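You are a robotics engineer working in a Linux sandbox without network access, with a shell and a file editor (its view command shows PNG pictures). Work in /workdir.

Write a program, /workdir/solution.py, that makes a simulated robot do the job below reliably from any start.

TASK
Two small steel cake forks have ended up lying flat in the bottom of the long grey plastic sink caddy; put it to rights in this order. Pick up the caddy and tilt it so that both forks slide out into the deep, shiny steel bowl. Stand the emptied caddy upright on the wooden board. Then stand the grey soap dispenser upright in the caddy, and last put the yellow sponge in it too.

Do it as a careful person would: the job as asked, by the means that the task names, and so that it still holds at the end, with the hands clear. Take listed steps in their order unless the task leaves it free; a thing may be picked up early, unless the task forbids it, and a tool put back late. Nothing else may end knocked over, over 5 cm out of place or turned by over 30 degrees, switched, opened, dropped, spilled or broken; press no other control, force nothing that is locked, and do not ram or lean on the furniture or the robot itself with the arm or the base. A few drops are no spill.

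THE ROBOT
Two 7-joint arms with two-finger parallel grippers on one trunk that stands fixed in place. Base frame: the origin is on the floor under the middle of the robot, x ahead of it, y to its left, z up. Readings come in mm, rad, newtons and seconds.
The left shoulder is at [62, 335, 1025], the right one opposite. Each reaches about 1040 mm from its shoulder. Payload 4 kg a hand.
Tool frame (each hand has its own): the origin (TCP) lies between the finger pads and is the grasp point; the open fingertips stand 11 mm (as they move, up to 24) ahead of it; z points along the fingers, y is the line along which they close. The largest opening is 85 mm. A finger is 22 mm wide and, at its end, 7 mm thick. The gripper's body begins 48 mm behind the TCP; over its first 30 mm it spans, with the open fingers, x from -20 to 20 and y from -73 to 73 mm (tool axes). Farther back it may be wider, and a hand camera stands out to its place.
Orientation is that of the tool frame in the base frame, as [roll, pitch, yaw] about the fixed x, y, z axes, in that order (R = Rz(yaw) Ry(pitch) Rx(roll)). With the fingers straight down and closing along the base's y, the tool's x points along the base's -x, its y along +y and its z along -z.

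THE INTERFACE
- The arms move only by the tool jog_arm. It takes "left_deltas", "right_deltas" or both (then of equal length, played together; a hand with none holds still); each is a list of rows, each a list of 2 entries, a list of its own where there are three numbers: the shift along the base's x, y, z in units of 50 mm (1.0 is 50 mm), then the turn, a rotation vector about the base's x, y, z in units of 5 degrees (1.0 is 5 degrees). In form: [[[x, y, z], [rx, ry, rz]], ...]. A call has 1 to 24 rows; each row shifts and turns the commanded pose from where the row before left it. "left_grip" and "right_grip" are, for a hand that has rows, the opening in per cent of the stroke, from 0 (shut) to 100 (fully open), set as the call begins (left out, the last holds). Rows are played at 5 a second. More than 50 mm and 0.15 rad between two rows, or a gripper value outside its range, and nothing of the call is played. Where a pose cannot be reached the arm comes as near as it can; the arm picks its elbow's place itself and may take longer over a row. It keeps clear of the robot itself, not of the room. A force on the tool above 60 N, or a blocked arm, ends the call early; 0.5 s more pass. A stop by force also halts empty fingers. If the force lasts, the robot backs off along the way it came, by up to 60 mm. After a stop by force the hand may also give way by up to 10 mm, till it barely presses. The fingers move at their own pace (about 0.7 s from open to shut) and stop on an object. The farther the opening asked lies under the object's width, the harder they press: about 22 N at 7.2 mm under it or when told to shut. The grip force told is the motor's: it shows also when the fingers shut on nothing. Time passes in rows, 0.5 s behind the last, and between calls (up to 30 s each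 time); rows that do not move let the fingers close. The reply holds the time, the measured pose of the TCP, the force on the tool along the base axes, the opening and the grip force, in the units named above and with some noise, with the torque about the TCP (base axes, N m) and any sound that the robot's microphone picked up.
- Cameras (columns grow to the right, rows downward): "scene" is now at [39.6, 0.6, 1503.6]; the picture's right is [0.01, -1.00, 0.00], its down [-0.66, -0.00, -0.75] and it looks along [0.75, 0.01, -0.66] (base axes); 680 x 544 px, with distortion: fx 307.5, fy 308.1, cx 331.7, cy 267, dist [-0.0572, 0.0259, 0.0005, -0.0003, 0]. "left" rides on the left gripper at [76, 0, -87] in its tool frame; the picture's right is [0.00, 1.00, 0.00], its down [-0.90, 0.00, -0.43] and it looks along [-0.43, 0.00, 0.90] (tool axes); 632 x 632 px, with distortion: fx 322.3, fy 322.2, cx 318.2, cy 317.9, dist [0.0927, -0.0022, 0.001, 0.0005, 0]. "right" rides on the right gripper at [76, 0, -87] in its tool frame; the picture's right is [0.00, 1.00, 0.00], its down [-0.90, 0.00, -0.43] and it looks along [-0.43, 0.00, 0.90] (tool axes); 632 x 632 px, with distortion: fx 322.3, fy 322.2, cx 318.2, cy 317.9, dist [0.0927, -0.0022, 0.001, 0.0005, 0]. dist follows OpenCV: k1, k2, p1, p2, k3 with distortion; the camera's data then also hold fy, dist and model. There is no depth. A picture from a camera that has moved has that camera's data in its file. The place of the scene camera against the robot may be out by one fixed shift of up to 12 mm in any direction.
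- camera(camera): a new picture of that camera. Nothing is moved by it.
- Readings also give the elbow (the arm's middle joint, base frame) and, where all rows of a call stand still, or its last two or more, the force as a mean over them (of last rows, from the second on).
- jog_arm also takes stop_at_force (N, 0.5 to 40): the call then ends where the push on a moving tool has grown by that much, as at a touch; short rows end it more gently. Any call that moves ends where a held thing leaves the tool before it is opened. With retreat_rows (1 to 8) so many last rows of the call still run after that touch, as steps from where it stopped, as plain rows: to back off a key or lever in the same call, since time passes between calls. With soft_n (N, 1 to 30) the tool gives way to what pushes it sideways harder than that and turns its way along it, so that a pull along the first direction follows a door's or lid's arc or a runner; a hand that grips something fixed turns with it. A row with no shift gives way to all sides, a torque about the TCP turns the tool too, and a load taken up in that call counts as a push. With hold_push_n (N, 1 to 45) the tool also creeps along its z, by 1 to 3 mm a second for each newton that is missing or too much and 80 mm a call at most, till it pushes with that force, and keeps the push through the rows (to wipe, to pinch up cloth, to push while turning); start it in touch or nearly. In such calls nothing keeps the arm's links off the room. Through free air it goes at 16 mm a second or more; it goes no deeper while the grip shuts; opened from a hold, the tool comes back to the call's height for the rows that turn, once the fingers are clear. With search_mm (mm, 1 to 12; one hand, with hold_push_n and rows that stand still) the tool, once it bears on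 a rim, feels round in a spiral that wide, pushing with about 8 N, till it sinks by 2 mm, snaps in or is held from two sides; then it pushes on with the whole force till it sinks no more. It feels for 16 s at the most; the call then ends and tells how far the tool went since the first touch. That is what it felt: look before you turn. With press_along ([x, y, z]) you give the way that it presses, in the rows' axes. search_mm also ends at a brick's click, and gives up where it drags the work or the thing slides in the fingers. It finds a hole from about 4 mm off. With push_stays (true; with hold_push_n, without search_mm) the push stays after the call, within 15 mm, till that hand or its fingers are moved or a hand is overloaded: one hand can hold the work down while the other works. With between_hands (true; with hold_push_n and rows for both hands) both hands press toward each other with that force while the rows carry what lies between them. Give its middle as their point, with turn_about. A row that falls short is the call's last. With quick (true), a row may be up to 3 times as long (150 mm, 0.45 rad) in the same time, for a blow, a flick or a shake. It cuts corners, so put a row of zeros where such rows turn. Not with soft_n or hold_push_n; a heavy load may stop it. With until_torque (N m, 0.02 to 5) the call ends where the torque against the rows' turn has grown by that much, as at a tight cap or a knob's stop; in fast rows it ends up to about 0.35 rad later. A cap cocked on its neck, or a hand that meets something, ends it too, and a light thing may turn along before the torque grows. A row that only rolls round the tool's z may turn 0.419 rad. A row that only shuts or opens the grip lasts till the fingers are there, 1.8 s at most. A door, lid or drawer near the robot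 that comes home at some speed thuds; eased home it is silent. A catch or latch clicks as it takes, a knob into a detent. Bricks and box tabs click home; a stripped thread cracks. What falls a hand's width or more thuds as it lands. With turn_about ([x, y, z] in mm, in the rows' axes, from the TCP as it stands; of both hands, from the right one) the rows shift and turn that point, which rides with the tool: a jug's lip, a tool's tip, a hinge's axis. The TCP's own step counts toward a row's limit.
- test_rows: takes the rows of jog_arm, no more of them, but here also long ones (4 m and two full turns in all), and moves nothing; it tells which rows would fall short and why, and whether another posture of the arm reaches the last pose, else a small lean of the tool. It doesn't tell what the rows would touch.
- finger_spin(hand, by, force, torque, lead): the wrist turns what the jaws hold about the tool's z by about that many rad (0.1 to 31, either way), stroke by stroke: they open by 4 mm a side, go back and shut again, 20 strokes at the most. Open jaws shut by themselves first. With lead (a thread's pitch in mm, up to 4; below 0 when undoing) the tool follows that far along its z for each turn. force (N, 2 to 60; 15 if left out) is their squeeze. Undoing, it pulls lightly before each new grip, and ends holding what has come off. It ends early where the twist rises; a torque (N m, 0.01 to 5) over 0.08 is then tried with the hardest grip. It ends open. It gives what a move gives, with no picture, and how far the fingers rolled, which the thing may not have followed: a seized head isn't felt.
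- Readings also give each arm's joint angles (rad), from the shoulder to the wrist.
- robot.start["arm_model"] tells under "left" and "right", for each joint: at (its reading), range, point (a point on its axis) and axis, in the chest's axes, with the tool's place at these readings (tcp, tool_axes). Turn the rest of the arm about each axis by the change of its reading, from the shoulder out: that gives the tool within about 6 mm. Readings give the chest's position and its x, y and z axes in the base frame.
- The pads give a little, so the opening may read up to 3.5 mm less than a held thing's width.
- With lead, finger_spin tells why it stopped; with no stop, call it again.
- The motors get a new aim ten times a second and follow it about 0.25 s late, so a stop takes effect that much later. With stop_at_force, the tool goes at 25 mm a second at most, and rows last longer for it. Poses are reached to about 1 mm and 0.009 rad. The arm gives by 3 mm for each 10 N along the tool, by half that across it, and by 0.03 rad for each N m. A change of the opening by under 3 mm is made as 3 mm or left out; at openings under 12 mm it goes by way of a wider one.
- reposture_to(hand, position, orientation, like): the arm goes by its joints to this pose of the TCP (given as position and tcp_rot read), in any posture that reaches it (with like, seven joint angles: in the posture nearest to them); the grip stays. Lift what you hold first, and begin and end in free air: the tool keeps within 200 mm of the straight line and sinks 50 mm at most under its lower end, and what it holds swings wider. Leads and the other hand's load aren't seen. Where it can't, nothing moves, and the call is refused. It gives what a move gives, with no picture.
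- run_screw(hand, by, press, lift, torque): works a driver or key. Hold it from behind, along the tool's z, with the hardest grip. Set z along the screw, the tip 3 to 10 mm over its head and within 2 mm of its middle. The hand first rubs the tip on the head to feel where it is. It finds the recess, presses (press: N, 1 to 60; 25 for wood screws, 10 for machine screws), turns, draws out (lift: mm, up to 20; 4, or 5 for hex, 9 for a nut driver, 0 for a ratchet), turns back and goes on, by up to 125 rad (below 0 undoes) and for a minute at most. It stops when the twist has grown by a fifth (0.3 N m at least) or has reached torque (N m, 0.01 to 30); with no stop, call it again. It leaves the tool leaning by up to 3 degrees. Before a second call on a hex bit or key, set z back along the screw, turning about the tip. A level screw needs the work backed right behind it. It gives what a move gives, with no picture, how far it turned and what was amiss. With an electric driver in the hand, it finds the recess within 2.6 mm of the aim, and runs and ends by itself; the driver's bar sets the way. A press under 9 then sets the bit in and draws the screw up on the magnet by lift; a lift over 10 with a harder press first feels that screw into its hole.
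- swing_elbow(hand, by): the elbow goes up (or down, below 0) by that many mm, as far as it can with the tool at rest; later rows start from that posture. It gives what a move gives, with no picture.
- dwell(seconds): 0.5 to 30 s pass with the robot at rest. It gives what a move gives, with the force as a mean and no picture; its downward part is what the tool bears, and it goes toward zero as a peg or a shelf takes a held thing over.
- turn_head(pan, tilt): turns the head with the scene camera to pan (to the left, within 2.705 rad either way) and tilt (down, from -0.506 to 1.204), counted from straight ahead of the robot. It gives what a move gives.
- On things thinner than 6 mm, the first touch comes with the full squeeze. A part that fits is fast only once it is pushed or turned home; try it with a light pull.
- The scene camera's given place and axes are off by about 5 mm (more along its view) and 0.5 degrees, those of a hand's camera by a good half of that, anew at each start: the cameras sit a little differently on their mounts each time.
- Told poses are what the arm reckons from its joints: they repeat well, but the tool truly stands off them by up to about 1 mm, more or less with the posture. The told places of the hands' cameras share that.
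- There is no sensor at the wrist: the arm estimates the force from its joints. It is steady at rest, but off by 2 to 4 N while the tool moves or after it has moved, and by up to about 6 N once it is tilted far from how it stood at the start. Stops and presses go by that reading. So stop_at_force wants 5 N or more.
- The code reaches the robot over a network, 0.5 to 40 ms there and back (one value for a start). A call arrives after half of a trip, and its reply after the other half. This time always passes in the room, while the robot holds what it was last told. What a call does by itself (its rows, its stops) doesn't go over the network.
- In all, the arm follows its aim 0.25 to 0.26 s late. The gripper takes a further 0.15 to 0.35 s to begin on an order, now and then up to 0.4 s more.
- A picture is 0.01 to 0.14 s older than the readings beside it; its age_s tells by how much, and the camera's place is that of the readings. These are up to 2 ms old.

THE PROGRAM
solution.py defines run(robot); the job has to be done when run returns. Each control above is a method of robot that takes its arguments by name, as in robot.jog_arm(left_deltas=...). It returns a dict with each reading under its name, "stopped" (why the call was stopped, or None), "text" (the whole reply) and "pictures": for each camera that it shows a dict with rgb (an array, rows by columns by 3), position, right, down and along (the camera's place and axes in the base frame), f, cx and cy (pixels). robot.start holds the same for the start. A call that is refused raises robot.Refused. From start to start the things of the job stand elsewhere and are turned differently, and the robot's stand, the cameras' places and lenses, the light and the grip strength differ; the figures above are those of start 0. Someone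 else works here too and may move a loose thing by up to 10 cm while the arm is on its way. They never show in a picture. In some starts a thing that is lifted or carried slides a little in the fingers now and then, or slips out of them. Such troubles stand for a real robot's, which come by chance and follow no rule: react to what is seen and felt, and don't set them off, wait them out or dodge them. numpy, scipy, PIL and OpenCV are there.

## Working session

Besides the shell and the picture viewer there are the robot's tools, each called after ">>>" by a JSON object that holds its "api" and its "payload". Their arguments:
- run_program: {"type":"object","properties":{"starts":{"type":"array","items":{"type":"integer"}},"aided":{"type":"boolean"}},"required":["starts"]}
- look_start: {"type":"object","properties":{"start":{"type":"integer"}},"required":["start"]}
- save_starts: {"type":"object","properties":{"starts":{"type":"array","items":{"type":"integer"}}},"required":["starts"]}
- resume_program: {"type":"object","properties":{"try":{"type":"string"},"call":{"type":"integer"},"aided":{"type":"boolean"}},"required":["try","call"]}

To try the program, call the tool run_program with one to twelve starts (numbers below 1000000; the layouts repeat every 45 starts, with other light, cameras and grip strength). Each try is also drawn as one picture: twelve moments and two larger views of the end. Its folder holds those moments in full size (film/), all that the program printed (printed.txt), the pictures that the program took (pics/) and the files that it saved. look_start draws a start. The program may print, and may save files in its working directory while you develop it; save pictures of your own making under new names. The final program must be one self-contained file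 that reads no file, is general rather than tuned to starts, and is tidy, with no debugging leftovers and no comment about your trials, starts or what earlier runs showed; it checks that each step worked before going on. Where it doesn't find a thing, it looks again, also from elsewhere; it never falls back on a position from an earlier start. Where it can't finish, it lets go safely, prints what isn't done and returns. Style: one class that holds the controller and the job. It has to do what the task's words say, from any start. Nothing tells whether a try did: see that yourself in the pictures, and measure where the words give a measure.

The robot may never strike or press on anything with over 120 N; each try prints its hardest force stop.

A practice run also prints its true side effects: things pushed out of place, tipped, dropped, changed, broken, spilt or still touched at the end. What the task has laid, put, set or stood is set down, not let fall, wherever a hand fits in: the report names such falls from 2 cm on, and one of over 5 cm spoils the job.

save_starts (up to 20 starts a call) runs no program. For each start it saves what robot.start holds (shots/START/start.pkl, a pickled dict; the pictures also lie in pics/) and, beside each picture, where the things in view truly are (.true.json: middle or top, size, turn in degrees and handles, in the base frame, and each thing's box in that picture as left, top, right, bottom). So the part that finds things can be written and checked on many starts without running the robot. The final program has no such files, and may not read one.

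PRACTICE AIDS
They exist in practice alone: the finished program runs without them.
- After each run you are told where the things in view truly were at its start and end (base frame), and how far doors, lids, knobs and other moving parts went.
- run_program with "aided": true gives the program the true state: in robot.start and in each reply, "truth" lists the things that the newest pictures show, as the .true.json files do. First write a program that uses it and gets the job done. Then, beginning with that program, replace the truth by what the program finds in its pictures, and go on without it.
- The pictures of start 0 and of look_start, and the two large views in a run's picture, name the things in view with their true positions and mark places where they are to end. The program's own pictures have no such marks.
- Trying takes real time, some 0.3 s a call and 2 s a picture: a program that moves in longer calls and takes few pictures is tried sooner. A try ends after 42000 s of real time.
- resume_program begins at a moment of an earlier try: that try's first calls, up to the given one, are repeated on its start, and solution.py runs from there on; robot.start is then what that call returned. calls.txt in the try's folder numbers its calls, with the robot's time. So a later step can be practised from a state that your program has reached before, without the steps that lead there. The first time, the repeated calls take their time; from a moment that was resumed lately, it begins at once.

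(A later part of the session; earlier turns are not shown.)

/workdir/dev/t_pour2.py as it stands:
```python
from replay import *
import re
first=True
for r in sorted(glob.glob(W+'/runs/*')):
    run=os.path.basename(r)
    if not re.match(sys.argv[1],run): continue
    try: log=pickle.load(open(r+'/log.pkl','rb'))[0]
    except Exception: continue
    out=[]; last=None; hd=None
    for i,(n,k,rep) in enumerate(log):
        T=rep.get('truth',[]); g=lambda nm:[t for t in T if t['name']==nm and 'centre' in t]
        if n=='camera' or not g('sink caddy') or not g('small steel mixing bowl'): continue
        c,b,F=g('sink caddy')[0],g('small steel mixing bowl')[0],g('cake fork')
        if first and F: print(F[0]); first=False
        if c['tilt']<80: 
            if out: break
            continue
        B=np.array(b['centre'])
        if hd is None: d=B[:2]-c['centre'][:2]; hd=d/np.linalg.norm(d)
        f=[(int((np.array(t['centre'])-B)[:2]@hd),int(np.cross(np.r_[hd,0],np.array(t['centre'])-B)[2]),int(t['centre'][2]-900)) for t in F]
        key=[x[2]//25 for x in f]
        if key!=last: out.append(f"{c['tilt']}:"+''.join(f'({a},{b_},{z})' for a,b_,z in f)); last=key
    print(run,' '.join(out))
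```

```bash
cd /workdir; cat src/20_plan.py
```

```text
    # ---------------------------------------------------------------------------- planning

    def penalty(self, gap, comfortable):
        """Nothing for a comfortable gap, rising as it narrows, unfit once it is gone.

        A plan that was made before a grasp has to hold after it, so then a little less will do.
        """
        tight = (1 - gap / comfortable).clip(0)
        return np.where(tight > (1.15 if self.held else 1), UNFIT - gap, 10 * tight ** 2 + 12 * tight ** 8)

    def others(self, name):
        return [thing for thing in self.things.items() if thing[0] != name]

    def surroundings(self, hand):
        """The blocks of everything that stays put while this hand works."""
        other = HANDS[hand == "left"]
        centres, radii = self.body(other, self.joints(other)[None], self.opening(other))
        bulky = around(centres[0, radii > 14], radii[radii > 14] + 10)
        unseen = UNSEEN if len(self.things) < len(SOLIDS) else ()
        return np.concatenate([blocks(self.room, FITTINGS + unseen), blocks(pose(), [*TRUNK, *bulky])])

    def crowding(self, centres, radii, fixed, near=(), absent=()):
        """The cost of an arm's spheres for coming close to the room or to things.

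        They may come as close as they like to the things in near; those in absent are left out.
        """
        gaps, bulky = over_worktop(apply(inverse(self.room), centres)) - radii, radii > 10
        cost = self.penalty(gaps[:, bulky].min(1) - 6, 30) + self.penalty(gaps[:, ~bulky].min(1) - 1, 3)
        cost += self.penalty(clearance(centres, radii, fixed), 40)
        for name, place in self.things.items():
            if name not in absent:
                gap = clearance(centres, radii, solid(name, place))
                cost += self.penalty(gap + 1, 6) if name in near else self.penalty(gap, 30)
        return cost

    def strain(self, hand, q, opening, fixed, load=None, near=(), absent=()):
        """The cost of postures; load is a carried thing's name and its poses in the tool frame."""
        centres, radii = self.body(hand, q, opening)
        low, high = self.arms[hand]["range"].T
        cost = self.penalty(np.minimum(q - low, high - q).min(1) - 0.04, 0.4)
        cost += self.penalty(q[:, 3] - 0.3, 0.4) + self.penalty(centres[:, 4, 2] - 1120, 120)
        if load:
            spheres = load_spheres(load[0])
            carried = apply(self.forward(hand, q)[0] @ load[1], spheres[:, :3])
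            absent = (*absent, load[0])
            standing = apply(self.things[load[0]], spheres[:, :3])[None]
            leeway = (4 - clearance(standing, spheres[:, 3], fixed)).clip(0)
            cost += self.penalty(clearance(carried, spheres[:, 3], fixed) + leeway, 40)
            for name in set(self.things) - {*absent, *near}:
                gap = clearance(carried, spheres[:, 3], solid(name, self.things[name]))
                cost += self.penalty(gap + 3, 45)
        return cost + self.crowding(centres, radii, fixed, near, absent)

    def trace(self, hand, q, paths, opening, load=None, cost=0.0, **scene):
        """Follows paths (n, t, 4, 4) in thought; gives the last postures and the costs so far."""
        q, total = q.copy(), np.zeros(len(q)) + cost
        fixed = self.surroundings(hand)
        for goals in paths.swapaxes(0, 1):
            live = np.flatnonzero(total < UNFIT)
            if not len(live):
                break
            q[live], miss = self.solve(hand, q[live], goals[live], 3)
            carried = load and (load[0], np.broadcast_to(load[1], (len(q), 4, 4))[live])
            cost = self.strain(hand, q[live], opening, fixed, carried, **scene)
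            total[live] += np.where((cost >= UNFIT) | (miss > 3), UNFIT, cost / 5)
        return q, total

    def routes(self, hand, goal):
        """Ways through joint space from here to a posture, the best first."""
        here, opening = self.joints(hand), self.opening(hand)
        low, high = self.arms[hand]["range"].T
        fixed = self.surroundings(hand)
        share = np.linspace(0, 1, 11)[:, None]
        for spread, count in ((0.0, 1), (0.3, 150), (0.6, 400)):
            middle = self.random.uniform(0.2, 0.8, (count, 1)) * (goal - here) + here
            middle = (middle + spread * self.random.normal(size=(count, 7))).clip(low + 0.1, high - 0.1)
            steps = np.concatenate([here + (middle - here)[:, None] * share,
                                    middle[:, None] + (goal - middle)[:, None] * share], 1)
            costs = self.strain(hand, steps.reshape(-1, 7), opening, fixed).reshape(count, -1)
            easiest = np.maximum(np.minimum.accumulate(costs, axis=1), costs[:, -1:])
            length = np.linalg.norm(np.diff(steps, axis=1), axis=2).sum(1)
            cost = 1.5 * (costs - easiest).max(1) + length + (costs >= UNFIT).sum(1)
            for best in cheapest(cost, 2):
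                if spread == 0 and cost[best] - length[best] < 2:
                    yield [goal]
                elif spread:
                    yield [middle[best], goal]

    def travel(self, hand, goal, opening=None):
        """Takes an empty hand through free air to a posture; tells whether it got there."""
        if opening is not None and abs(self.opening(hand) - opening) > 3:
            self.grip(hand, opening)
        for _ in range(3):
            route = next(self.routes(hand, goal), None)
            if route is None:
                return False
            if all(self.swing(hand, stop) for stop in route):
                return True
        return False

    def swing(self, hand, goal):
        """Goes straight through joint space, in legs so short that the arm takes no other way."""
        here = self.joints(hand)
        legs = int(np.abs(goal - here)[:6].max() / 0.7) + 1
        for stop in np.linspace(here, goal, legs + 1)[1:]:
            tool = self.forward(hand, stop[None])[0][0]
            try:
                reply = self.call("reposture_to", hand=hand, position=tool[:3, 3].tolist(),
                                  orientation=Rotation.from_matrix(tool[:3, :3]).as_euler("xyz").tolist(),
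                                  like=stop.tolist())
            except self.robot.Refused:
                return False
            if reply["stopped"]:
                return False
        return np.abs(self.joints(hand) - goal).max() < 0.5

    def creep(self, hand, goals, stride, **scene):
        """Takes a hand through some poses, one by one, as far as there is room for that."""
        for goal in goals:
            _, cost = self.trace(hand, self.joints(hand)[None], goal[None, None], self.opening(hand), **scene)
            if cost[0] >= UNFIT or not self.follow(hand, goal, stride, stride / 230):
                break

    def go_to_best(self, hands, tools, extra):
        """Takes one of the hands to whichever of some poses is easiest; gives that hand or None."""
        options = []
        for hand in hands:
            index, q = self.postures(hand, tools)
            if len(index):
                cost = self.strain(hand, q, self.opening(hand), self.surroundings(hand)) + extra[index]
                cost += 0.7 * np.linalg.norm(q - self.joints(hand), axis=1)
                options += [(cost[best], hand, q[best]) for best in cheapest(cost, 3)]
        for _, hand, q in sorted(options, key=lambda option: option[0]):
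            if self.travel(hand, q):
                return hand
        return None

    def rest(self, hand):
        """Takes a hand up and aside, open, with its camera facing the work."""
        if hand in self.rests and self.is_at(hand, self.rests[hand]):
            return
        if self.opening(hand) < STROKE - 5:
            self.grip(hand, STROKE)
        x, y, z = combinations((300, 380, 460), (360, 440), (1240, 1300))
        places = np.c_[x, y * (1 if hand == "left" else -1), z]
        dx, dy, dz = (apply(self.room, SURVEY[:1]) - places).T
        lean = np.degrees(np.arctan2(np.hypot(dx, dy), -dz)).clip(None, 50)
        if self.go_to_best([hand], tool_pose(places, np.degrees(np.arctan2(dy, dx)), lean), x / 100):
            self.rests[hand] = self.tool(hand)

    def plan_grasp(self, name, grasps, liking, opening, onward):
        """Chooses hand, posture and grasp (a tool pose in the thing's frame) for a whole errand.

        onward(hand, postures, tool poses, the thing's poses in the tool) prices what follows.
        """
        options, spheres = [], hand_spheres(opening)
        for hand in HANDS:
            tools = self.things[name] @ grasps
            rough = self.crowding(apply(tools, spheres[:, :3]), spheres[:, 3], self.surroundings(hand), (name,))
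            fitting = np.flatnonzero(rough + liking < UNFIT)
            index, first = self.postures(hand, backed(tools[fitting], STANDOFF))
            if not len(index):
                continue
            index = fitting[index]
            tools = tools[index]
            q, cost = self.trace(hand, first, glide(backed(tools, STANDOFF), tools, 5), opening,
                                 near=(name,))
            cost += liking[index]
            ranked = cheapest(cost, len(cost))
            kinds = np.c_[index, np.round(q[:, 2] / 0.8), np.sign(q[:, 5]), np.round(q[:, 6] / 3)][ranked]
            keep = ranked[np.sort(np.unique(kinds, axis=0, return_index=True)[1])][:24]
            if len(keep):
                rest = onward(hand, q[keep], tools[keep], grasps[index[keep]])
                options += [(total, hand, first[k], grasps[index[k]], opening)
                            for k, total in zip(keep, cost[keep] + rest) if total < UNFIT]
        return options

    def carrying(self, hand, name, tools, grips, ends, floors, long_way, inward):
        """Paths of a tool that take a thing up, across, and to an end that is in the air.

        On its way it swings in toward the shoulder by inward mm, where the arm has more room.
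        """
        begins = tools @ grips
        middles = apply(begins, load_spheres(name)[:, :3]).mean(1)
        free = shifted(begins, (apply(self.room, [BASIN_EXIT]) - middles) * (1, 1, 0) * (middles[:, 2:] < COUNTER - 30))
        lifted = raised(free, name, np.maximum(floors, lowest(begins, name)))
        across = glide(lifted, ends, 14, long_way == 1)
        toward = (self.arms[hand]["points"][1] - across[..., :3, 3]) * (1, 1, 0)
        bow = inward[:, None] * np.sin(np.linspace(0, np.pi, 15)[1:])
        across = shifted(across, toward * (bow / np.linalg.norm(toward, axis=-1))[..., None])
        heights = np.linspace(lowest(lifted, name), lowest(ends, name), 15).T[:, 1:]
        places = np.concatenate([begins[:, None], glide(free, lifted, 3), raised(across, name, heights)], 1)
        angle = np.linalg.norm(turn_between(begins, ends), axis=1)
        effort = 0.7 * np.where(long_way, 2 * np.pi - angle, angle) + inward / 60
        effort += UNFIT * long_way * (angle < 1.8)
        return self.drawn_in(hand, places @ inverse(grips)[:, None])[:, 1:], effort

    def reach(self, hand, tools):
        """From the shoulder to the wrist, for poses of the tool."""
        return backed(tools, WRIST)[..., :3, 3] - self.arms[hand]["points"][1]

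    def drawn_in(self, hand, paths):
        """Paths of a tool, moved toward the shoulder where they stretch the arm between their ends."""
        reach = self.reach(hand, paths)
        ends = np.linalg.norm(reach[:, [0, -1]], axis=-1).T
        most = np.linspace(*ends, paths.shape[1]).T.clip(EASY_REACH)
        share = np.sqrt((most ** 2 - reach[..., 2] ** 2).clip(0) / (reach[..., :2] ** 2).sum(-1))
        return shifted(paths, reach * (1, 1, 0) * (share.clip(None, 1) - 1)[..., None])

    def plan_delivery(self, hand, q, tools, grips, name, goals=None):
        """For each start, the cheapest way to carry a thing to one of the goals and let go.

        Gives the costs and the tool's paths; their last three poses lower the thing.
        """
        width = width_between_pads(name, grips).max()
        wide = width + HOLDS[name].release
        spheres = hand_spheres(wide)
        goals, liking, near = goals or self.goals(name, grips)
        goals = np.broadcast_to(goals, (len(q), *goals.shape[-3:]))
        liking = np.broadcast_to(liking, goals.shape[:2])
        ends = (goals @ inverse(grips)[:, None]).reshape(-1, 4, 4)
        reach = np.linalg.norm(self.reach(hand, ends), axis=1)
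        rough = self.crowding(apply(ends, spheres[:, :3]), spheres[:, 3], self.surroundings(hand),
                              near, (name,))
        rough += self.penalty(FULL_REACH - reach, 90) + self.penalty(reach - 270, 120)
        rough += 0.7 * np.linalg.norm(turn_between(np.repeat(tools, goals.shape[1], 0), ends), axis=1)
        count = min(goals.shape[1], max(6, 48 // len(q)))
        chosen = np.argsort(rough.reshape(len(q), -1) + liking, axis=1)[:, :count]
        start, rank, rise, long_way, inward = combinations(
            range(len(q)), range(count), CARRY_HEIGHTS, (0, 1), (0, 120)).astype(int)
        goal = start, chosen[start, rank]
        above = raised(goals[goal], name, np.maximum(COUNTER + rise, lowest(goals[goal], name) + 75))
        paths, effort = self.carrying(hand, name, tools[start], grips[start], above, COUNTER + rise,
                                      long_way, inward)
        paths = np.concatenate([paths, glide(above, goals[goal], 3) @ inverse(grips)[start, None]], 1)
        load = (name, grips[start])
        q, cost = self.trace(hand, q[start], paths[:, :-3], width, load, cost=effort // UNFIT * UNFIT)
        q, cost = self.trace(hand, q, paths[:, -3:], width, load, cost, near=near)
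        away = glide(paths[:, -1], backed(paths[:, -1], STANDOFF), 5)
        _, cost = self.trace(hand, q, np.concatenate([paths[:, -1:], away], 1), wide, None, cost,
                             near=near, absent=(name,))
        cost += liking[goal] + effort + rise / 100
        best = best_of_each(cost, len(chosen), 1)
        return cost[best], paths[best]

    def pouring_poses(self, heading, tilts, cant=0.0):
        """Poses of the caddy with its lower end over the near side of the bowl's mouth.

        With a cant it also leans sideways by that many degrees.
        """
        bowl = self.things["bowl"][:3, 3]
        lip = pose(bowl, np.asarray(heading, float)[..., None]) @ pose((-POUR_BACK, 0, 0), roll=cant)
        places = lip @ pose(pitch=tilts) @ pose((-CADDY_INSIDE[0] / 2, 0, -CADDY[2]))
        return raised(places, "caddy", bowl[2] + BOWL_HEIGHT + POUR_GAP)

    def plan_pour(self, hand, q, tools, grips):
        """For each start, the cheapest way to pour and then to reach the board.

        Gives the costs, the tool's paths to the start of the pour and the pour's headings.
        """
        starts = len(q)
        start, heading, rise, long_way, inward = combinations(
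            range(starts), range(0, 360, 15), (70, BOWL_HEIGHT + 20), (0, 1), (0, 120)).astype(int)
        pours = self.pouring_poses(heading, POUR_TILTS)
        paths, effort = self.carrying(hand, "caddy", tools[start], grips[start], pours[:, 0],
                                      COUNTER + rise, long_way, inward)
        steepest = np.maximum(POUR_TILTS[0], tilt_of(tools @ grips)[start]) + 3
        spills = tilt_of(paths @ grips[start, None]).max(1) > steepest
        paths = np.concatenate([paths, pours[:, 1:] @ inverse(grips)[start, None]], 1)
        too_far = np.linalg.norm(self.reach(hand, paths), axis=-1).max(1) > FULL_REACH
        q, cost = self.trace(hand, q[start], paths, CADDY_WALL, ("caddy", grips[start]),
                             UNFIT * (spills | too_far | (effort >= UNFIT)))
        cost += effort
        keep = best_of_each(cost, starts, max(1, 12 // starts))
        cost[keep] += self.plan_delivery(hand, q[keep], paths[keep, -1], grips[start[keep]], "caddy")[0]
        best = keep[best_of_each(cost[keep], starts, 1)]
        return cost[best], paths[best, :1 - len(POUR_TILTS)], heading[best]

    def grasps(self, name):
        """Sets of tool poses in a thing's frame by which it can be taken, with costs and opening."""
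        tipped = is_tipped(self.things[name])
        if name == "caddy":
            end, side, lean, flipped = combinations((0, 180), (-1, 1), (15, 25, 35, 45), (0, 1))
            angle = np.radians(lean)
            height = CADDY[2] - np.minimum(48 * np.cos(angle) - 20 * np.sin(angle) - 12, 12)
            along = FORK_ROOM - 24 * np.sin(angle) - 11 * np.cos(angle)
            wall = np.array(CADDY[:2]) / 2 - CADDY_WALL / 2 - 1
            turn = pose(yaw=180 * flipped)
            by_side = tool_pose(np.c_[along, side * wall[1], height], 0, lean) @ turn
            by_end = tool_pose(np.c_[0 * side - wall[0], 0 * side, height], 90 * side, lean) @ turn
            liking = 0.04 * np.abs(lean - 30) + 3 * flipped
            yield (np.concatenate([pose(yaw=end) @ by_side, pose(yaw=end) @ by_end]),
                   np.r_[liking, liking + 5], 30)
        elif name == "dispenser" and tipped:
            for heights, opening, cost in (((35, 70), 72, 0), ((NECK_HEIGHT - 3,), 44, 10)):
                height, heading, lean, flipped = combinations(heights, range(0, 360, 6), range(40, 141, 10), (0, 1))
                tools = tool_pose(np.c_[0 * height, 0 * height, height], heading, lean) @ pose(yaw=180 * flipped)
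                yield backed(tools, 5), cost + 0.05 * np.abs(lean - 65) + 3 * flipped + 3 * (height < 50), opening
        elif name == "dispenser":
            heading, lean = combinations(range(0, 360, 10), (40, 50, 60, 70, 80))
            yield tool_pose((0, 0, 72), heading, lean), 0.005 * (lean - 65) ** 2, 76
            yield tool_pose((0, 0, NECK_HEIGHT), heading, lean), 0.005 * (lean - 65) ** 2 + 30, 60
        else:
            side, skew, lean = combinations(range(0, 360, 90), (-15, 0, 15), (-25, -12, 0, 12, 24, 36, 46, 56))
            top = pose((0, SPONGE[1] / 2, SPONGE[2] / 2), roll=-90) if tipped else pose((0, 0, SPONGE[2]))
            yield (top @ tool_pose((0, 0, 0), side + skew, lean),
                   0.08 * np.abs(lean - 5) + 0.4 * np.abs(skew) + UNFIT * tipped * (side % 180 == 0), 80)

    def spare_places(self, name):
        """Like goals, for each of some spots on the counter where a thing can be left as it came."""
        spheres, spots = load_spheres(name), self.free_spots(40)
        lie = raised(shifted(self.origin, -apply(self.origin, spheres[:, :3]).mean(0)), name, 0)
        places = pose(spots[:, None], range(20, 360, 40)) @ lie
        centres = apply(places.reshape(-1, 4, 4), spheres[:, :3])
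        obstacles = [blocks(self.room, FITTINGS), *(solid(*thing) for thing in self.others(name))]
        cost = self.penalty(clearance(centres, spheres[:, 3], np.concatenate(obstacles)) - 5, 55)
        cost += UNFIT * ~on_counter(apply(inverse(self.room), centres), 30).all(1)
        cost += np.linalg.norm(centres.mean(1) - apply(self.room, SURVEY)[0], axis=1) / 30
        cost = cost.reshape(len(spots), -1) + self.random.uniform(0, 3, places.shape[1])
        return [(places[spot], cost[spot], ()) for spot in distinct(spots, 1 / cost.min(1), 8, 90)]

    def goals(self, name, grips):
        """Where a thing may end, a cost for each place, and what the hand comes near there."""
        if name == "caddy":
            yaw = np.arange(0, 360, 15)
            return (self.things["board"] @ pose((0, 0, BOARD[2]), yaw),
                    12 * np.abs(np.sin(np.radians(yaw))), ("board",))
        caddy = self.things["caddy"]
        if name == "dispenser":
            end, yaw = combinations((-1, 1), range(0, 360, 15))
            inward = (-end * np.cos(np.radians(yaw))).clip(0)
            return (caddy @ pose(np.c_[DISPENSER_SEAT * end, 0 * end, 0 * end + CADDY_WALL], yaw),
                    3 * inward + np.where(end > 0, *self.end_costs), ("caddy", "board"))
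        end = -np.sign((inverse(caddy) @ self.things["dispenser"])[0, 3])
        along, heading, lean, roll = combinations(
            (30, 40, 50), range(0, 360, 90), (-12, 0, 12, 24, 36), (-10, 0, 10))
        places = caddy @ tool_pose((0, 0, 0), heading, lean) @ pose(roll=roll) @ grips[:, None]
        middles = apply(caddy, np.c_[along * end, 0 * along, 0 * along])
        places = shifted(places, middles - apply(places, [(0, 0, SPONGE[2] / 2)])[..., 0, :])
        corners = apply(inverse(caddy) @ places, load_spheres(name)[:, :3])
        room = np.min(np.array(CADDY_INSIDE) / 2 - np.abs(corners[..., :2]), axis=(-1, -2)) - 4
        slope = np.degrees(np.arccos(np.abs(places[..., 2, :3]).max(-1).clip(None, 1)))
        return (raised(places, name, caddy[2, 3] + CADDY_WALL + 2),
                0.05 * np.abs(along - 44) + 0.2 * slope + self.penalty(room, 10), ("caddy", "board", "dispenser"))
```

```bash
cd /workdir; cat src/05_view.py; ls runs dev
```

```text
# ------------------------------------------------------------------------------------ pictures

def ring(length, width, corner, z, x=0.0):
    """Points round a level rectangle with rounded corners."""
    quarter, step = combinations(range(4), range(5))
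    angle, middle = np.radians(90 * quarter + 22.5 * step), np.radians(90 * quarter + 45)
    return np.c_[x + np.sign(np.cos(middle)) * (length / 2 - corner) + corner * np.cos(angle),
                 np.sign(np.sin(middle)) * (width / 2 - corner) + corner * np.sin(angle), 0 * angle + z]


def marks(a, b, faces, outward, look, spacing):
    """Marks along an edge: place, direction, its two faces, outward, length and how it looks."""
    length = np.linalg.norm(b - a)
    count = int(np.ceil(length / spacing - 1e-6))
    return [np.r_[a + (b - a) * (k + 0.5) / count, (b - a) / length, *faces, outward, length / count,
                  LOOKS[look]] for k in range(count)]


def hull_marks(hull, look, spacing):
    """Marks on a convex part's edges; they show where one of their two faces is turned away."""
    normals, rows = hull.equations[:, :3], []
    for face, corner in itertools.product(range(len(normals)), range(3)):
        other = hull.neighbors[face, corner]
        if other > face and normals[face] @ normals[other] < 0.9995:
            a, b = hull.points[np.delete(hull.simplices[face], corner)]
            rows += marks(a, b, normals[[face, other]], normals[face] + normals[other], look, spacing)
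    return rows


def line_marks(points, look, spacing):
    """Marks on a line that shows from all sides; seen from above, its inner side is on its left."""
    up = np.array([0.01, 0.0, 1.0])
    return [row for a, b in zip(points, points[1:])
            for row in marks(a, b, (up, -up), np.cross(b - a, up), look, spacing)]


def hull_of(rings):
    return spatial.ConvexHull(np.concatenate([ring(*size) for size in rings]))


@functools.cache
def hulls_of(name):
    return [hull_of(rings) for _, *rings in PARTS[name]]


@functools.cache
def faces_of(name):
    return [np.unique(hull.equations.round(4) + 0.0, axis=0) for hull in hulls_of(name)]


@functools.cache
def marks_of(name, tipped=False):
    """The marks by which a thing, the pads, the sink or the sink with the counter's edge is known."""
    if name == "pads":
        return np.array([row for side in (-1, 1) for row in line_marks(np.array(PAD) * (1, side, 1), "any", 3)])
    if name in ("sink", "room"):
        turn = np.radians(np.arange(0, 361, 7.5))
        rows = line_marks(np.c_[SINK[0] + SINK[2] * np.cos(turn), SINK[1] + SINK[2] * np.sin(turn),
                                0 * turn + COUNTER], "dark", 30)
        if name == "room":
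            rows += line_marks(np.array([(4, 750, COUNTER), (4, -8, COUNTER), (-650, -8, COUNTER)]), "light", 25)
        return np.array(rows)
    rows = [row for hull, (look, *_) in zip(hulls_of(name), PARTS[name])
            for row in hull_marks(hull, "shaded" if tipped and look == "white" else look,
                                  4 + np.ptp(hull.points) / 12)]
    if name in RIMS:
        look, size = RIMS[name]
        rows += line_marks(ring(*size)[np.r_[0:20, 0]], look, 20)
    return np.array(rows)


def placed(rows, place):
    """Marks as they lie when their thing stands at a place."""
    rows = rows.copy()
    rows[:, :15] = (rows[:, :15].reshape(-1, 5, 3) @ place[:3, :3].T).reshape(-1, 15)
    rows[:, :3] += place[:3, 3]
    return rows


def project(view, points):
    """Pixels of points; those that are behind the camera or far aside fall outside the picture."""
    x, y, z = np.moveaxis((points - view.frame[:3, 3]) @ view.frame[:3, :3], -1, 0)
    ahead = z > 0.5 * np.hypot(x, y) + 1
    x, y = x / np.where(ahead, z, 1e4), y / np.where(ahead, z, 1e4)
    k1, k2, p1, p2, k3 = view.distortion
    r2 = x * x + y * y
    scale = 1 + r2 * (k1 + r2 * (k2 + r2 * k3)) + 2 * (p1 * y + p2 * x)
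    pixels = np.stack([x * scale + p2 * r2, y * scale + p1 * r2], -1) * view.focus + view.middle
    return np.where(ahead[..., None], pixels, -9).astype(np.float32)


def sample(view, points):
    """Brightness, blueness, greenness and visibility at points, each shaped like the points."""
    pixels = project(view, points).reshape(-1, 2)
    padded = np.pad(pixels, ((0, -len(pixels) % 256 + 256), (0, 0))).reshape(-1, 256, 2)
    values = cv2.remap(view.layers, padded, None, cv2.INTER_LINEAR).reshape(-1, 4)[:len(pixels)]
    return values.T.reshape(4, *points.shape[:-1])


def make_view(picture, centres, radii):
    """A picture as layers of brightness and colour, blanked where spheres round the robot hide it."""
    frame = pose(picture["position"])
    frame[:3, :3] = np.transpose([picture["right"], picture["down"], picture["along"]])
    view = types.SimpleNamespace(frame=frame, distortion=np.array(picture["dist"], float),
                                 focus=(picture["f"], picture["fy"]), middle=(picture["cx"], picture["cy"]))
    height, width = picture["rgb"].shape[:2]
    grid = np.mgrid[1.5:height:4, 1.5:width:4][::-1]
    flat = cv2.undistortPoints(((grid.reshape(2, -1).T - view.middle) / view.focus)[:, None],
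                               np.eye(3), view.distortion)[:, 0]
    rays = np.c_[flat, np.ones(len(flat))] / np.sqrt(1 + (flat ** 2).sum(1, keepdims=True))
    centres = apply(inverse(frame), centres)
    tangent = (centres ** 2).sum(1) - radii ** 2
    hidden = (rays @ centres[tangent > 0].T > np.sqrt(tangent[tangent > 0])).any(1)
    hidden = cv2.dilate(hidden.reshape(grid.shape[1:]).astype(np.float32), np.ones((3, 3)))
    red, green, blue = np.moveaxis(np.log(cv2.GaussianBlur(picture["rgb"].astype(np.float32), (0, 0), 0.6) + 8), -1, 0)
    hues = cv2.GaussianBlur(np.dstack([blue - red, green - (red + blue) / 2]), (0, 0), 0.9)
    view.layers = np.dstack([(red + green + blue) / 3, hues, 1 - cv2.resize(hidden, (width, height))])
    return view


def hides(name, place, eye, points):
    """Whether a thing stands between an eye and each point; one can look into the open caddy."""
    eye, ways = apply(inverse(place), [eye])[0], (points - eye) @ place[:3, :3]
    hidden = np.zeros(len(points), bool)
    for planes in faces_of(name):
        rate = ways @ planes[:, :3].T + 1e-9
        meets = (2.0 - planes[:, :3] @ eye - planes[:, 3]) / rate
        entries = np.where(rate < 0, meets, -np.inf)
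        entry, leave = entries.max(1), np.where(rate > 0, meets, np.inf).min(1)
        from_top = (planes[entries.argmax(1), 2] > 0.99) & (name == "caddy")
        hidden |= (0 < entry) & (entry < leave) & (np.where(from_top, leave, entry) < 0.99)
    return hidden


def outline(view, rows, places, others=()):
    """The marks that show at each of some places, unless one of the other things hides them."""
    eye = view.frame[:3, 3]
    eyes = apply(inverse(places), [eye])[:, 0]
    first, second = (eyes @ rows[:, k:k + 3].T - (rows[:, :3] * rows[:, k:k + 3]).sum(1) for k in (6, 9))
    index, row = np.nonzero(first * second < 0)
    rows, turns = rows[row], places[index, :3, :3]
    sight = eyes[index] - rows[:, :3]
    distance = np.linalg.norm(sight, axis=1)
    outward = np.cross(rows[:, 3:6], sight) / distance[:, None]
    share = np.linalg.norm(outward, axis=1) + 1e-9
    outward *= (np.sign((outward * rows[:, 12:15]).sum(1)) / share)[:, None]
    points, along, outward = (np.einsum("nij,nj->ni", turns, own) for own in (rows[:, :3], rows[:, 3:6], outward))
    points += places[index, :3, 3]
    clear = np.ones(len(points), bool)
    for name, place in others:
        clear &= ~hides(name, place, eye, points)
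    return types.SimpleNamespace(
        index=index, points=points, along=along / share.clip(0.4)[:, None], outward=outward, clear=clear,
        pixel=distance / view.focus[0], length=rows[:, 15] * share, looks=rows[:, 16:].T)


def fits_colour(looks, blue, green):
    off = np.maximum(np.abs(blue - looks[0]) / looks[1], np.abs(green - looks[2]) / looks[3])
    return (3 - 3 * off).clip(0, 1)


def evidence(view, line, offsets, span):
    """How much the picture looks like the expected edge at offsets (k, s) outward of an outline's
    marks, comparing what lies span mm to either side; and whether it shows there at all."""
    span = np.maximum(span, 1.5 * line.pixel)[:, None, None]
    middles = line.points[:, None] + line.outward[:, None] * offsets[..., None]
    across, along = line.outward[:, None] * span, line.along[:, None] * span
    corners = np.array([[sample(view, middles + a * across + b * along) for b in (-1, 1)] for a in (-1, 1)])
    looks, inside = line.looks[..., None], corners[0].mean(0)
    layers = np.stack([corners[:, :, 0] / 0.1, corners[:, :, 1] / looks[4] + corners[:, :, 2] / looks[5]], 2)
    step, drift = (layers[0] - layers[1]).mean(0), (layers[:, 0] - layers[:, 1]).mean(0)
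    bright, hue = step / np.sqrt(step ** 2 + (2 * drift) ** 2 + 1)
    value = looks[6] * hue + looks[7] * bright + looks[8] * np.abs(bright)
    shown = (corners[:, :, 3].min((0, 1)) > 0.99) & line.clear[:, None]
    return value * fits_colour(looks, inside[1], inside[2]) * shown, shown


def tally(views, rows, places, span, play=(0,), others=()):
    """For each of some places: how much of its outline the views bear out, how much of it shows in
    them, and how long it is; edges may be off by play mm."""
    sums = np.zeros((3, len(places)))
    for view in views:
        line = outline(view, rows, places, others)
        value, shown = evidence(view, line, np.array([play], float), span)
        weight = line.length / line.pixel.clip(1) * shown.all(1)
        sums += [np.bincount(line.index, part, len(places))
                 for part in (weight * value.max(1), weight, line.length / len(views))]
    return sums


def agreement(views, rows, places, span, play=(0,), others=()):
    """How well the views bear out each of some places, from 0 to 1."""
    good, seen, whole = tally(views, rows, places, span, play, others)
    return good / (seen + 0.1 * whole + 1e-9)


def shortlist(views, rows, places, others):
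    """The few of many places that the views bear out best."""
    parts = np.array_split(places, len(places) // 3000 + 1)
    scores = np.concatenate([agreement(views, rows[::3], part, 6, (0,)) for part in parts])
    places = places[np.argsort(-scores)[:300]]
    scores = agreement(views, rows, places, 4, (-3, 3), others)
    return list(places[distinct(apply(places, [(0, 0, 0), (0, 0, 60)]).reshape(-1, 6), scores, 3, 35)])


def moved(place, pivot, steps):
    """A place after each of some steps: turns (rad) and shifts (mm) in the axes of a pivot."""
    moves = pose(steps[..., 3:])
    moves[..., :3, :3] = Rotation.from_rotvec(steps[..., :3]).as_matrix()
    return pivot @ moves @ inverse(pivot) @ place


def refine(views, rows, start, pivot, freedom, reaches=(14, 10, 7, 5, 4, 3), others=()):
    """Moves a place till its outline lies on the edges in the views.

    freedom tells how far it is likely to be turned and shifted in the pivot's axes; reaches tell
    how far, round by round, the edges are looked for. No view is trusted beyond half a pixel.
    """
    place, state, freedom = start, np.zeros(6), np.array(freedom, float)
    steps = np.linspace(-1, 1, 15)
    for reach in reaches:
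        stiffness, pull = np.eye(6), -state
        for view in views:
            line = outline(view, rows, place[None], others)
            offsets = np.maximum(reach, 2.5 * line.pixel)[:, None] * steps
            value, shown = evidence(view, line, offsets, reach / 5)
            value = value * (1 - 0.3 * steps ** 2)
            share = np.exp(12 * value)
            miss = (share * offsets).sum(1) / share.sum(1)
            weight = value.max(1).clip(0) ** 2 * line.length / line.pixel / 5
            weight *= shown[:, 3:-3].all(1) / (1 + (2 * miss / offsets[:, -1]) ** 2)
            weight /= (1 + weight.sum() / 8) * line.pixel ** 2
            points, outward = apply(inverse(pivot), line.points), line.outward @ pivot[:3, :3]
            slopes = np.c_[np.cross(points, outward), outward] * freedom
            stiffness += slopes.T @ (slopes * weight[:, None])
            pull = pull + slopes.T @ (weight * miss)
        state = state + np.linalg.solve(stiffness, pull)
        place = moved(start, pivot, state * freedom)
    return place


def search(views, rows, start, pivot, freedom, span, others=()):
    """Like refine, for a place whose edges may lie many times span mm off, among other edges."""
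    random, best = np.random.default_rng(0), np.zeros((1, 6))
    for count, spread in ((2400, 1.5), (600, 0.4), (300, 0.15)):
        tries = random.normal(size=(count // len(best), *best.shape)) * spread * np.sign(freedom) + best
        tries = np.r_[best, tries.reshape(-1, 6)]
        good, seen, _ = tally(views, rows, moved(start, pivot, tries * freedom), span, others=others)
        best = tries[np.argsort(1.5 * (tries ** 2).sum(1) + 0.3 * seen - good)[:10]]
    return refine(views, rows, moved(start, pivot, best[0] * freedom), pivot, freedom, (2 * span,) * 3, others)


def distinct(points, scores, count, apart):
    """Indices of the best scores whose points lie at least some way apart."""
    scores, chosen = scores.copy(), []
    while len(chosen) < count and len(scores) and scores.max() > 0:
        chosen.append(scores.argmax())
        scores[np.linalg.norm(points - points[chosen[-1]], axis=1) < apart] = 0
    return chosen
dev:
base.py
cab.py
common.py
data.py
dbg1.py
dbg2.py
dbg3.py
dbg4.py
dbg5.py
dbg6.py
ed.py
fake.py
fitik.py
forks.py
groups.py
hand.py
hand2.py
jumps.py
kin.py
lg.py
lg2.py
log.pkl
meas.py
mont.py
ortho.py
ov.py
overlay.py
plantest.py
rep.py
replay.py
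runfake.sh
see.py
spheres.py
summ.py
t1.py
t2.py
t3.py
t_all.py
t_all2.py
t_cal.py
t_clear.py
t_close.py
t_col.py
t_collect.py
t_disp.py
t_fing.py
t_fk2.py
t_forks.py
t_fp.py
t_learn.py
t_lie.py
t_lie2.py
t_lie3.py
t_lie4.py
t_lie5.py
t_lie6.py
t_ly.py
t_miss.py
t_nop.py
t_pour.py
t_pour2.py
t_rep.py
t_rim.py
t_room.py
t_room2.py
t_roomfit.py
t_shape.py
t_show.py
t_sink.py
t_slide.py
t_survey.py
t_vw.py
topview.py
v1.py
v2.py
v3.py
v4.py
v5.py
vis.py
why.py

runs:
003_start4
004_start4
005_start4
006_start12
006_start16
007_start16
008_start0
008_start1
008_start16
008_start19
008_start30
008_start8
009_start15
009_start2
009_start22
009_start27
009_start3
009_start31
009_start34
009_start7
010_start10
010_start13
010_start15
010_start18
010_start2
010_start34
010_start5
010_start7
010_start76
010_start9
011_start0
011_start1
011_start10
011_start13
012_start47
012_start48
012_start49
012_start50
012_start51
012_start52
012_start53
012_start54
012_start56
012_start57
013_start59
013_start60
013_start61
013_start62
013_start63
013_start64
013_start65
013_start66
013_start67
013_start68
013_start69
014_start68
014_start69
014_start70
014_start71
```

```bash
cd /workdir; cat dev/ed.py dev/t_disp.py dev/replay.py dev/see.py dev/rep.py; ls runs/014_start70; cat runs/014_start70/printed.txt; cat runs/014_start71/printed.txt; cd dev; export OMP_NUM_THREADS=1; python t_pour2.py 014
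```

```text
def edit(p,*pairs):
    p='/workdir/'+p; s=open(p).read()
    for a,b in pairs:
        assert a in s,(p,a)
        s=s.replace(a,b)
    open(p,'w').write(s)
def between(p,a,b,new):
    p='/workdir/'+p; s=open(p).read(); i=s.index(a); k=s.index(b,i) if b else len(s)
    open(p,'w').write(s[:i]+new+s[k:])
from replay import *
run=sys.argv[1]; a,b=int(sys.argv[2]),int(sys.argv[3]); j=job_at(run,b); log=j.log; nm=NAMES[sys.argv[4]] if len(sys.argv)>4 else NAMES['dispenser']
for i in range(a,b+1):
    n,k,r=log[i]
    if n=='camera' or 'left_position' not in r: continue
    h=k.get('hand') or ('left' if 'left_deltas' in k else 'right'); f=lambda p:apply(inverse(j.room),[p])[0].round().astype(int)
    print(i,n[:7],h[0],r['time_s'],'tcp',f(r[h+'_position']),'w',r[h+'_grip_width'],'F',r[h+'_force'],r.get('heard',''),(r['stopped'] or '')[28:50],[(f(t['centre']).tolist(),t['tilt'],round(t['yaw']-yaw_of(j.room))) for t in r.get('truth',[]) if t['name']==nm and 'centre' in t])
from rep import *
def job_at(run,call):
    log,notes,E=load(run); j=mkjob(log[0][2])
    n=notes[max(k for k in notes if k<=call)]
    j.room=n['room']; j.things=dict(n['things']); j.held=n['held']; j.mounts=dict(n['mounts'])
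    j.state=[l[2] for l in log[:call+1] if 'left_position' in l[2]][-1]
    for e in E:
        if e['call']==call and e['kind']=='find' and e['p'] is not None: j.things[e['name']]=e['p']
        if e['call']==call and e['kind']=='load': j.held=(e['name'],j.held[1],inverse(e['tool'])@e['p']); j.things[e['name']]=e['p']
    j.log,j.notes,j.E,j.run_name=log,notes,E,run
    return j
def views_at(j,calls):
    log=j.log; fs=sorted(f for f in glob.glob(f'{W}/runs/{j.run_name}/pics/*.png') if not os.path.basename(f).startswith('000'))
    idx=[i for i,l in enumerate(log) if l[0]=='camera']; out=[]; keep=j.state,j.held,j.mounts
    last=j.notes[max(j.notes)]['mounts']
    for c in calls:
        n=j.notes[c]; p=loadpic(fs[idx.index(c)]); j.state=n['state']; j.held=True; j.mounts=last; j.tints[n['camera']]=[n['tint']+np.zeros(2)]
        v=j.view_of(n['camera'],p); v.rgb=p['rgb']; v.call=c; out.append(v)
    j.state,j.held,j.mounts=keep
    return out
from data import *
import types,time
SRC=lambda *fs:''.join(open(W+'/src/'+f).read() for f in fs)
exec(SRC('00_head.py','05_view.py','10_ctl.py','20_plan.py','30_see.py','40_job.py'))
NAMES={'caddy':'sink caddy','bowl':'small steel mixing bowl','board':'sandwich board','sponge':'dish sponge','dispenser':'washing-up liquid dispenser'}
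def true_room(s):
    sp=truth(s%45)['dish sponge']['centre']
    return (pose(yaw=45) if sp[1]>-500 else pose((sp[0]-450,0,0)))@pose((447,-480,0))
def true_place(name,T):
    for t in T:
        if t['name']==NAMES[name] and 'centre' in t:
            if 'corners' in t:
                c=np.array(t['corners']); d=c[1]-c[0]
                return pose((*t['centre'][:2],t['top_z']-30),np.degrees(np.arctan2(d[1],d[0]))+(0 if np.linalg.norm(d)>np.linalg.norm(c[2]-c[1]) else 90))
            if t['tilt']>20: return None
            return pose((*t['centre'][:2],t['foot_top_z'][0]),t['yaw']-90*(name=='dispenser'))
def mkjob(st):
    class R: start=st
    return CaddyJob(R)
def show(v,rgb,items,crop=None,size=500,label=''):
    im=(255*(rgb[...,::-1]/255.)**.7*(.6+.4*v.layers[...,3:])).astype(np.uint8); M=np.array([[1.,0,0],[0,1,0]])*size/max(im.shape)
    if crop is not None:
        u=project(v,crop[0][None])[0]; k=size/(crop[1]*v.focus[0]/np.linalg.norm(crop[0]-v.frame[:3,3])); k=max(k,size/640); M=np.array([[k,0,size/2-k*u[0]],[0,k,size/2-k*u[1]]])
    im=cv2.warpAffine(im,M,(size,size),flags=cv2.INTER_CUBIC)
    for rows,P,c in items:
        p=outline(v,rows,P[None]).points
        for u in project(v,p)@M[:,:2].T+M[:,2]: cv2.circle(im,tuple((u*8).astype(int).tolist()),10,c,-1,cv2.LINE_AA,3)
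    cv2.putText(im,label,(4,14),0,.45,(0,255,255))
    return im
def sheet(ims,cols):
    while len(ims)%cols: ims.append(ims[0]*0)
    cv2.imwrite(W+'/pics/z.png',np.vstack([np.hstack(ims[i:i+cols]) for i in range(0,len(ims),cols)]))
from see import *
H={'caddy':27.5,'dispenser':62.5,'sponge':15,'bowl':55.5,'board':6}
def tr(log,e,name):
    for i in e['views'][::-1]:
        for t in log[i][2].get('truth',[]):
            if t['name']==NAMES[name] and 'centre' in t: return t
def line(log,e):
    k=e['kind']; s=f"{e['call']:4d} {k:7s}"
    if k in('find','load'):
        n=e['name']; t=tr(log,e,n); s+=f' {n:9s} v{len(e["views"])}'
        f=lambda p:(apply(p,[(0,0,H[n])])[0]-t['centre']) if t is not None and p is not None else None
        d,d0=f(e['p']),f(e['prior'])
        if k=='find':
            s+=f" s={e['dbg'][1].max():.2f}" if e['dbg'] else ' nothing'
            if e['p'] is None: s+=' MISS'
        else:
            P,g,sn=e['dbg'] or (0,np.zeros(1),[0]); s+=f" w={e['w']:.0f} good={g.round().astype(int)} seen={sn[0]:.0f} tilt={tilt_of(e['p']):.0f}/{t.get('tilt') if t else None}"
            R=e['tool'][:3,:3]; d,d0=(None if x is None else x@R for x in(d,d0))
        if d is not None: s+=f" err={d.round().astype(int)}"
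        if d0 is not None: s+=f" before={d0.round().astype(int)}"
        if e['p'] is not None and e['prior'] is not None: s+=f" chg={np.linalg.norm((e['p']-e['prior'])[:3,3]):.0f}"
        return s,0 if d is None else np.linalg.norm(d)
    if k=='forks': return s+f" n={e['n']}",0
    if k=='options': return s+f" {e['name']} n={e['n']} "+''.join(f'{c:.0f} {h} {g[:3,3].round()} {180-tilt_of(g):.0f}' for c,h,g in e['best']),0
    if k=='lower': return s+f" gap={e['gap']:.1f} {e['ok']}",0
    return s+str({a:b for a,b in e.items() if a not in('kind','call','cpu')}),0
def load(run): return pickle.load(open(f'{W}/runs/{run}/log.pkl','rb'))+(pickle.load(open(f'{W}/runs/{run}/events.pkl','rb')),)
if __name__=='__main__':
    mode=sys.argv[2] if len(sys.argv)>2 else ''
    for r in sorted(glob.glob(f'{W}/runs/{sys.argv[1]}*')):
        run=os.path.basename(r); log,notes,E=load(run); print('==',run,f"cpu {E[-1]['cpu']:.0f}")
        for e in E:
            s,d=line(log,e)
            odd=d>6 or 'MISS' in s or e['kind']=='forks' and 100<e['n']<400 or e['kind']=='lower' and (abs(e['gap'])>6 or not e['ok']) or e['kind']=='options' and (not e['n'] or e['best'][0][0]>60) or e['kind']=='find' and e['dbg'] and e['dbg'][1].max()<FOUND[e['name']]+.05
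            if mode=='all' or odd or mode and e['kind'] in mode.split(','): print(s)
calls.txt
events.pkl
film
film.png
log.pkl
pics
printed.txt
solution.py
STAGED neck
Trying again: the dispenser slid in the fingers.
Not done: cannot find the dispenser
STAGED neck
Trying again: cannot set the dispenser down.
Not done: cannot find the dispenser
{'name': 'cake fork', 'centre': [851.0, -55.0, 907.0], 'size': [130.0, 22.0, 3.0], 'yaw': -132.0, 'tilt': 0, 'foot_top_z': [906.0, 909.0]}
014_start68 81:(-125,-7,199)(-126,21,199) 91:(-112,-7,201)(-61,27,177) 91:(-112,-7,201)(29,-31,65) 101:(10,-31,61)(29,-31,65)
014_start69 88:(-106,-23,197)(-104,5,196) 98:(5,-35,65)(25,17,69)
014_start70 86:(-100,20,205)(-99,-4,205) 96:(29,31,66)(40,0,65)
014_start71 88:(-103,-23,200)(-104,4,199) 88:(-104,-24,199)(-105,4,198) 98:(23,0,54)(-8,-14,53)
```

```bash
cd /workdir/dev; export OMP_NUM_THREADS=1; grep -n "" ../runs/014_start70/calls.txt | tail -3; python rep.py 014_start70 options,lower,load | tail -20; python rep.py 014_start71 options,lower,load | tail -20
```

```text
165:165 287.8 s reposture_to
166:166 290.7 s reposture_to
167:167 293.5 s reposture_to
  40 load    caddy     v3 w=6 good=[246 363 366] seen=505 tilt=78/76 err=[4 0 7] before=[-2 -2 -2] chg=10
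  46 load    caddy     v3 w=6 good=[294 286 305] seen=474 tilt=88/86 err=[4 0 7] before=[4 0 7] chg=0
  53 load    caddy     v3 w=6 good=[259 226] seen=440 tilt=118/116 err=[5 0 7] before=[5 0 7] chg=0
  61 load    caddy     v3 w=6 good=[448 441] seen=737 tilt=0/4 err=[ 5 -2  7] before=[ 5 -2  7] chg=0
  65 lower   gap=-1.1 True
  79 options sponge n=9 10 right [ 0.  0. 30.] 12
  79 options sponge n=24 7 right [ 0.  0. 30.] 24
  79 options dispenser n=58 5 right [ 0.  0. 72.] 60
  96 load    dispenser v3 w=55 good=[0] seen=0 tilt=0/0 err=[ 1 -1  1] before=[ 1 -1  1] chg=0
 104 load    dispenser v3 w=29 good=[0] seen=0 tilt=0/17 err=[16  0 17] before=[55  0 -6] chg=46
 107 lower   gap=9.7 True
 120 find    dispenser v4 s=0.38 MISS
 127 find    dispenser v1 s=0.42 MISS
 134 find    dispenser v2 s=0.41 MISS
 139 find    dispenser v2 s=0.44 MISS
 142 find    dispenser v2 s=0.44 MISS
 146 find    dispenser v2 s=0.44 MISS
 155 find    dispenser v2 s=0.32 MISS
 160 find    dispenser v2 s=0.44 MISS
 167 find    dispenser v2 s=0.23 MISS
  48 load    caddy     v3 w=6 good=[557 580 577] seen=911 tilt=78/78 err=[-2  2  1] before=[-2  2  1] chg=0
  54 load    caddy     v3 w=6 good=[581 600] seen=934 tilt=88/88 err=[-2  3  1] before=[-2  3  1] chg=0
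  61 load    caddy     v3 w=6 good=[520 557] seen=883 tilt=118/118 err=[-2  3  1] before=[-2  3  1] chg=0
  69 load    caddy     v3 w=6 good=[377 472 472] seen=699 tilt=1/3 err=[-2  0  1] before=[-1  2  0] chg=2
  73 lower   gap=-1.9 True
  90 options sponge n=33 8 right [ 0.  0. 30.] 36
  90 options sponge n=39 7 right [ 0.  0. 30.] 36
  90 options dispenser n=42 4 left [ 0.  0. 72.] 60
 104 load    dispenser v3 w=55 good=[0] seen=0 tilt=0/0 err=[1 0 1] before=[1 0 1] chg=0
 112 load    dispenser v3 w=25 good=[0] seen=0 tilt=0/23 err=[ 4 -6 22] before=[ 60  -6 -10] chg=65
 115 lower   gap=-2.6 True
 134 find    dispenser v4 s=0.37 MISS
 139 find    dispenser v1 s=0.38 MISS
 142 find    dispenser v2 s=0.31 MISS
 150 find    dispenser v2 s=0.31 MISS
 157 find    dispenser v2 s=0.38 MISS
 162 find    dispenser v2 s=0.49 MISS
 165 find    dispenser v2 s=0.39 MISS
 168 find    dispenser v2 s=0.46 MISS
 171 find    dispenser v2 s=0.50 MISS
```

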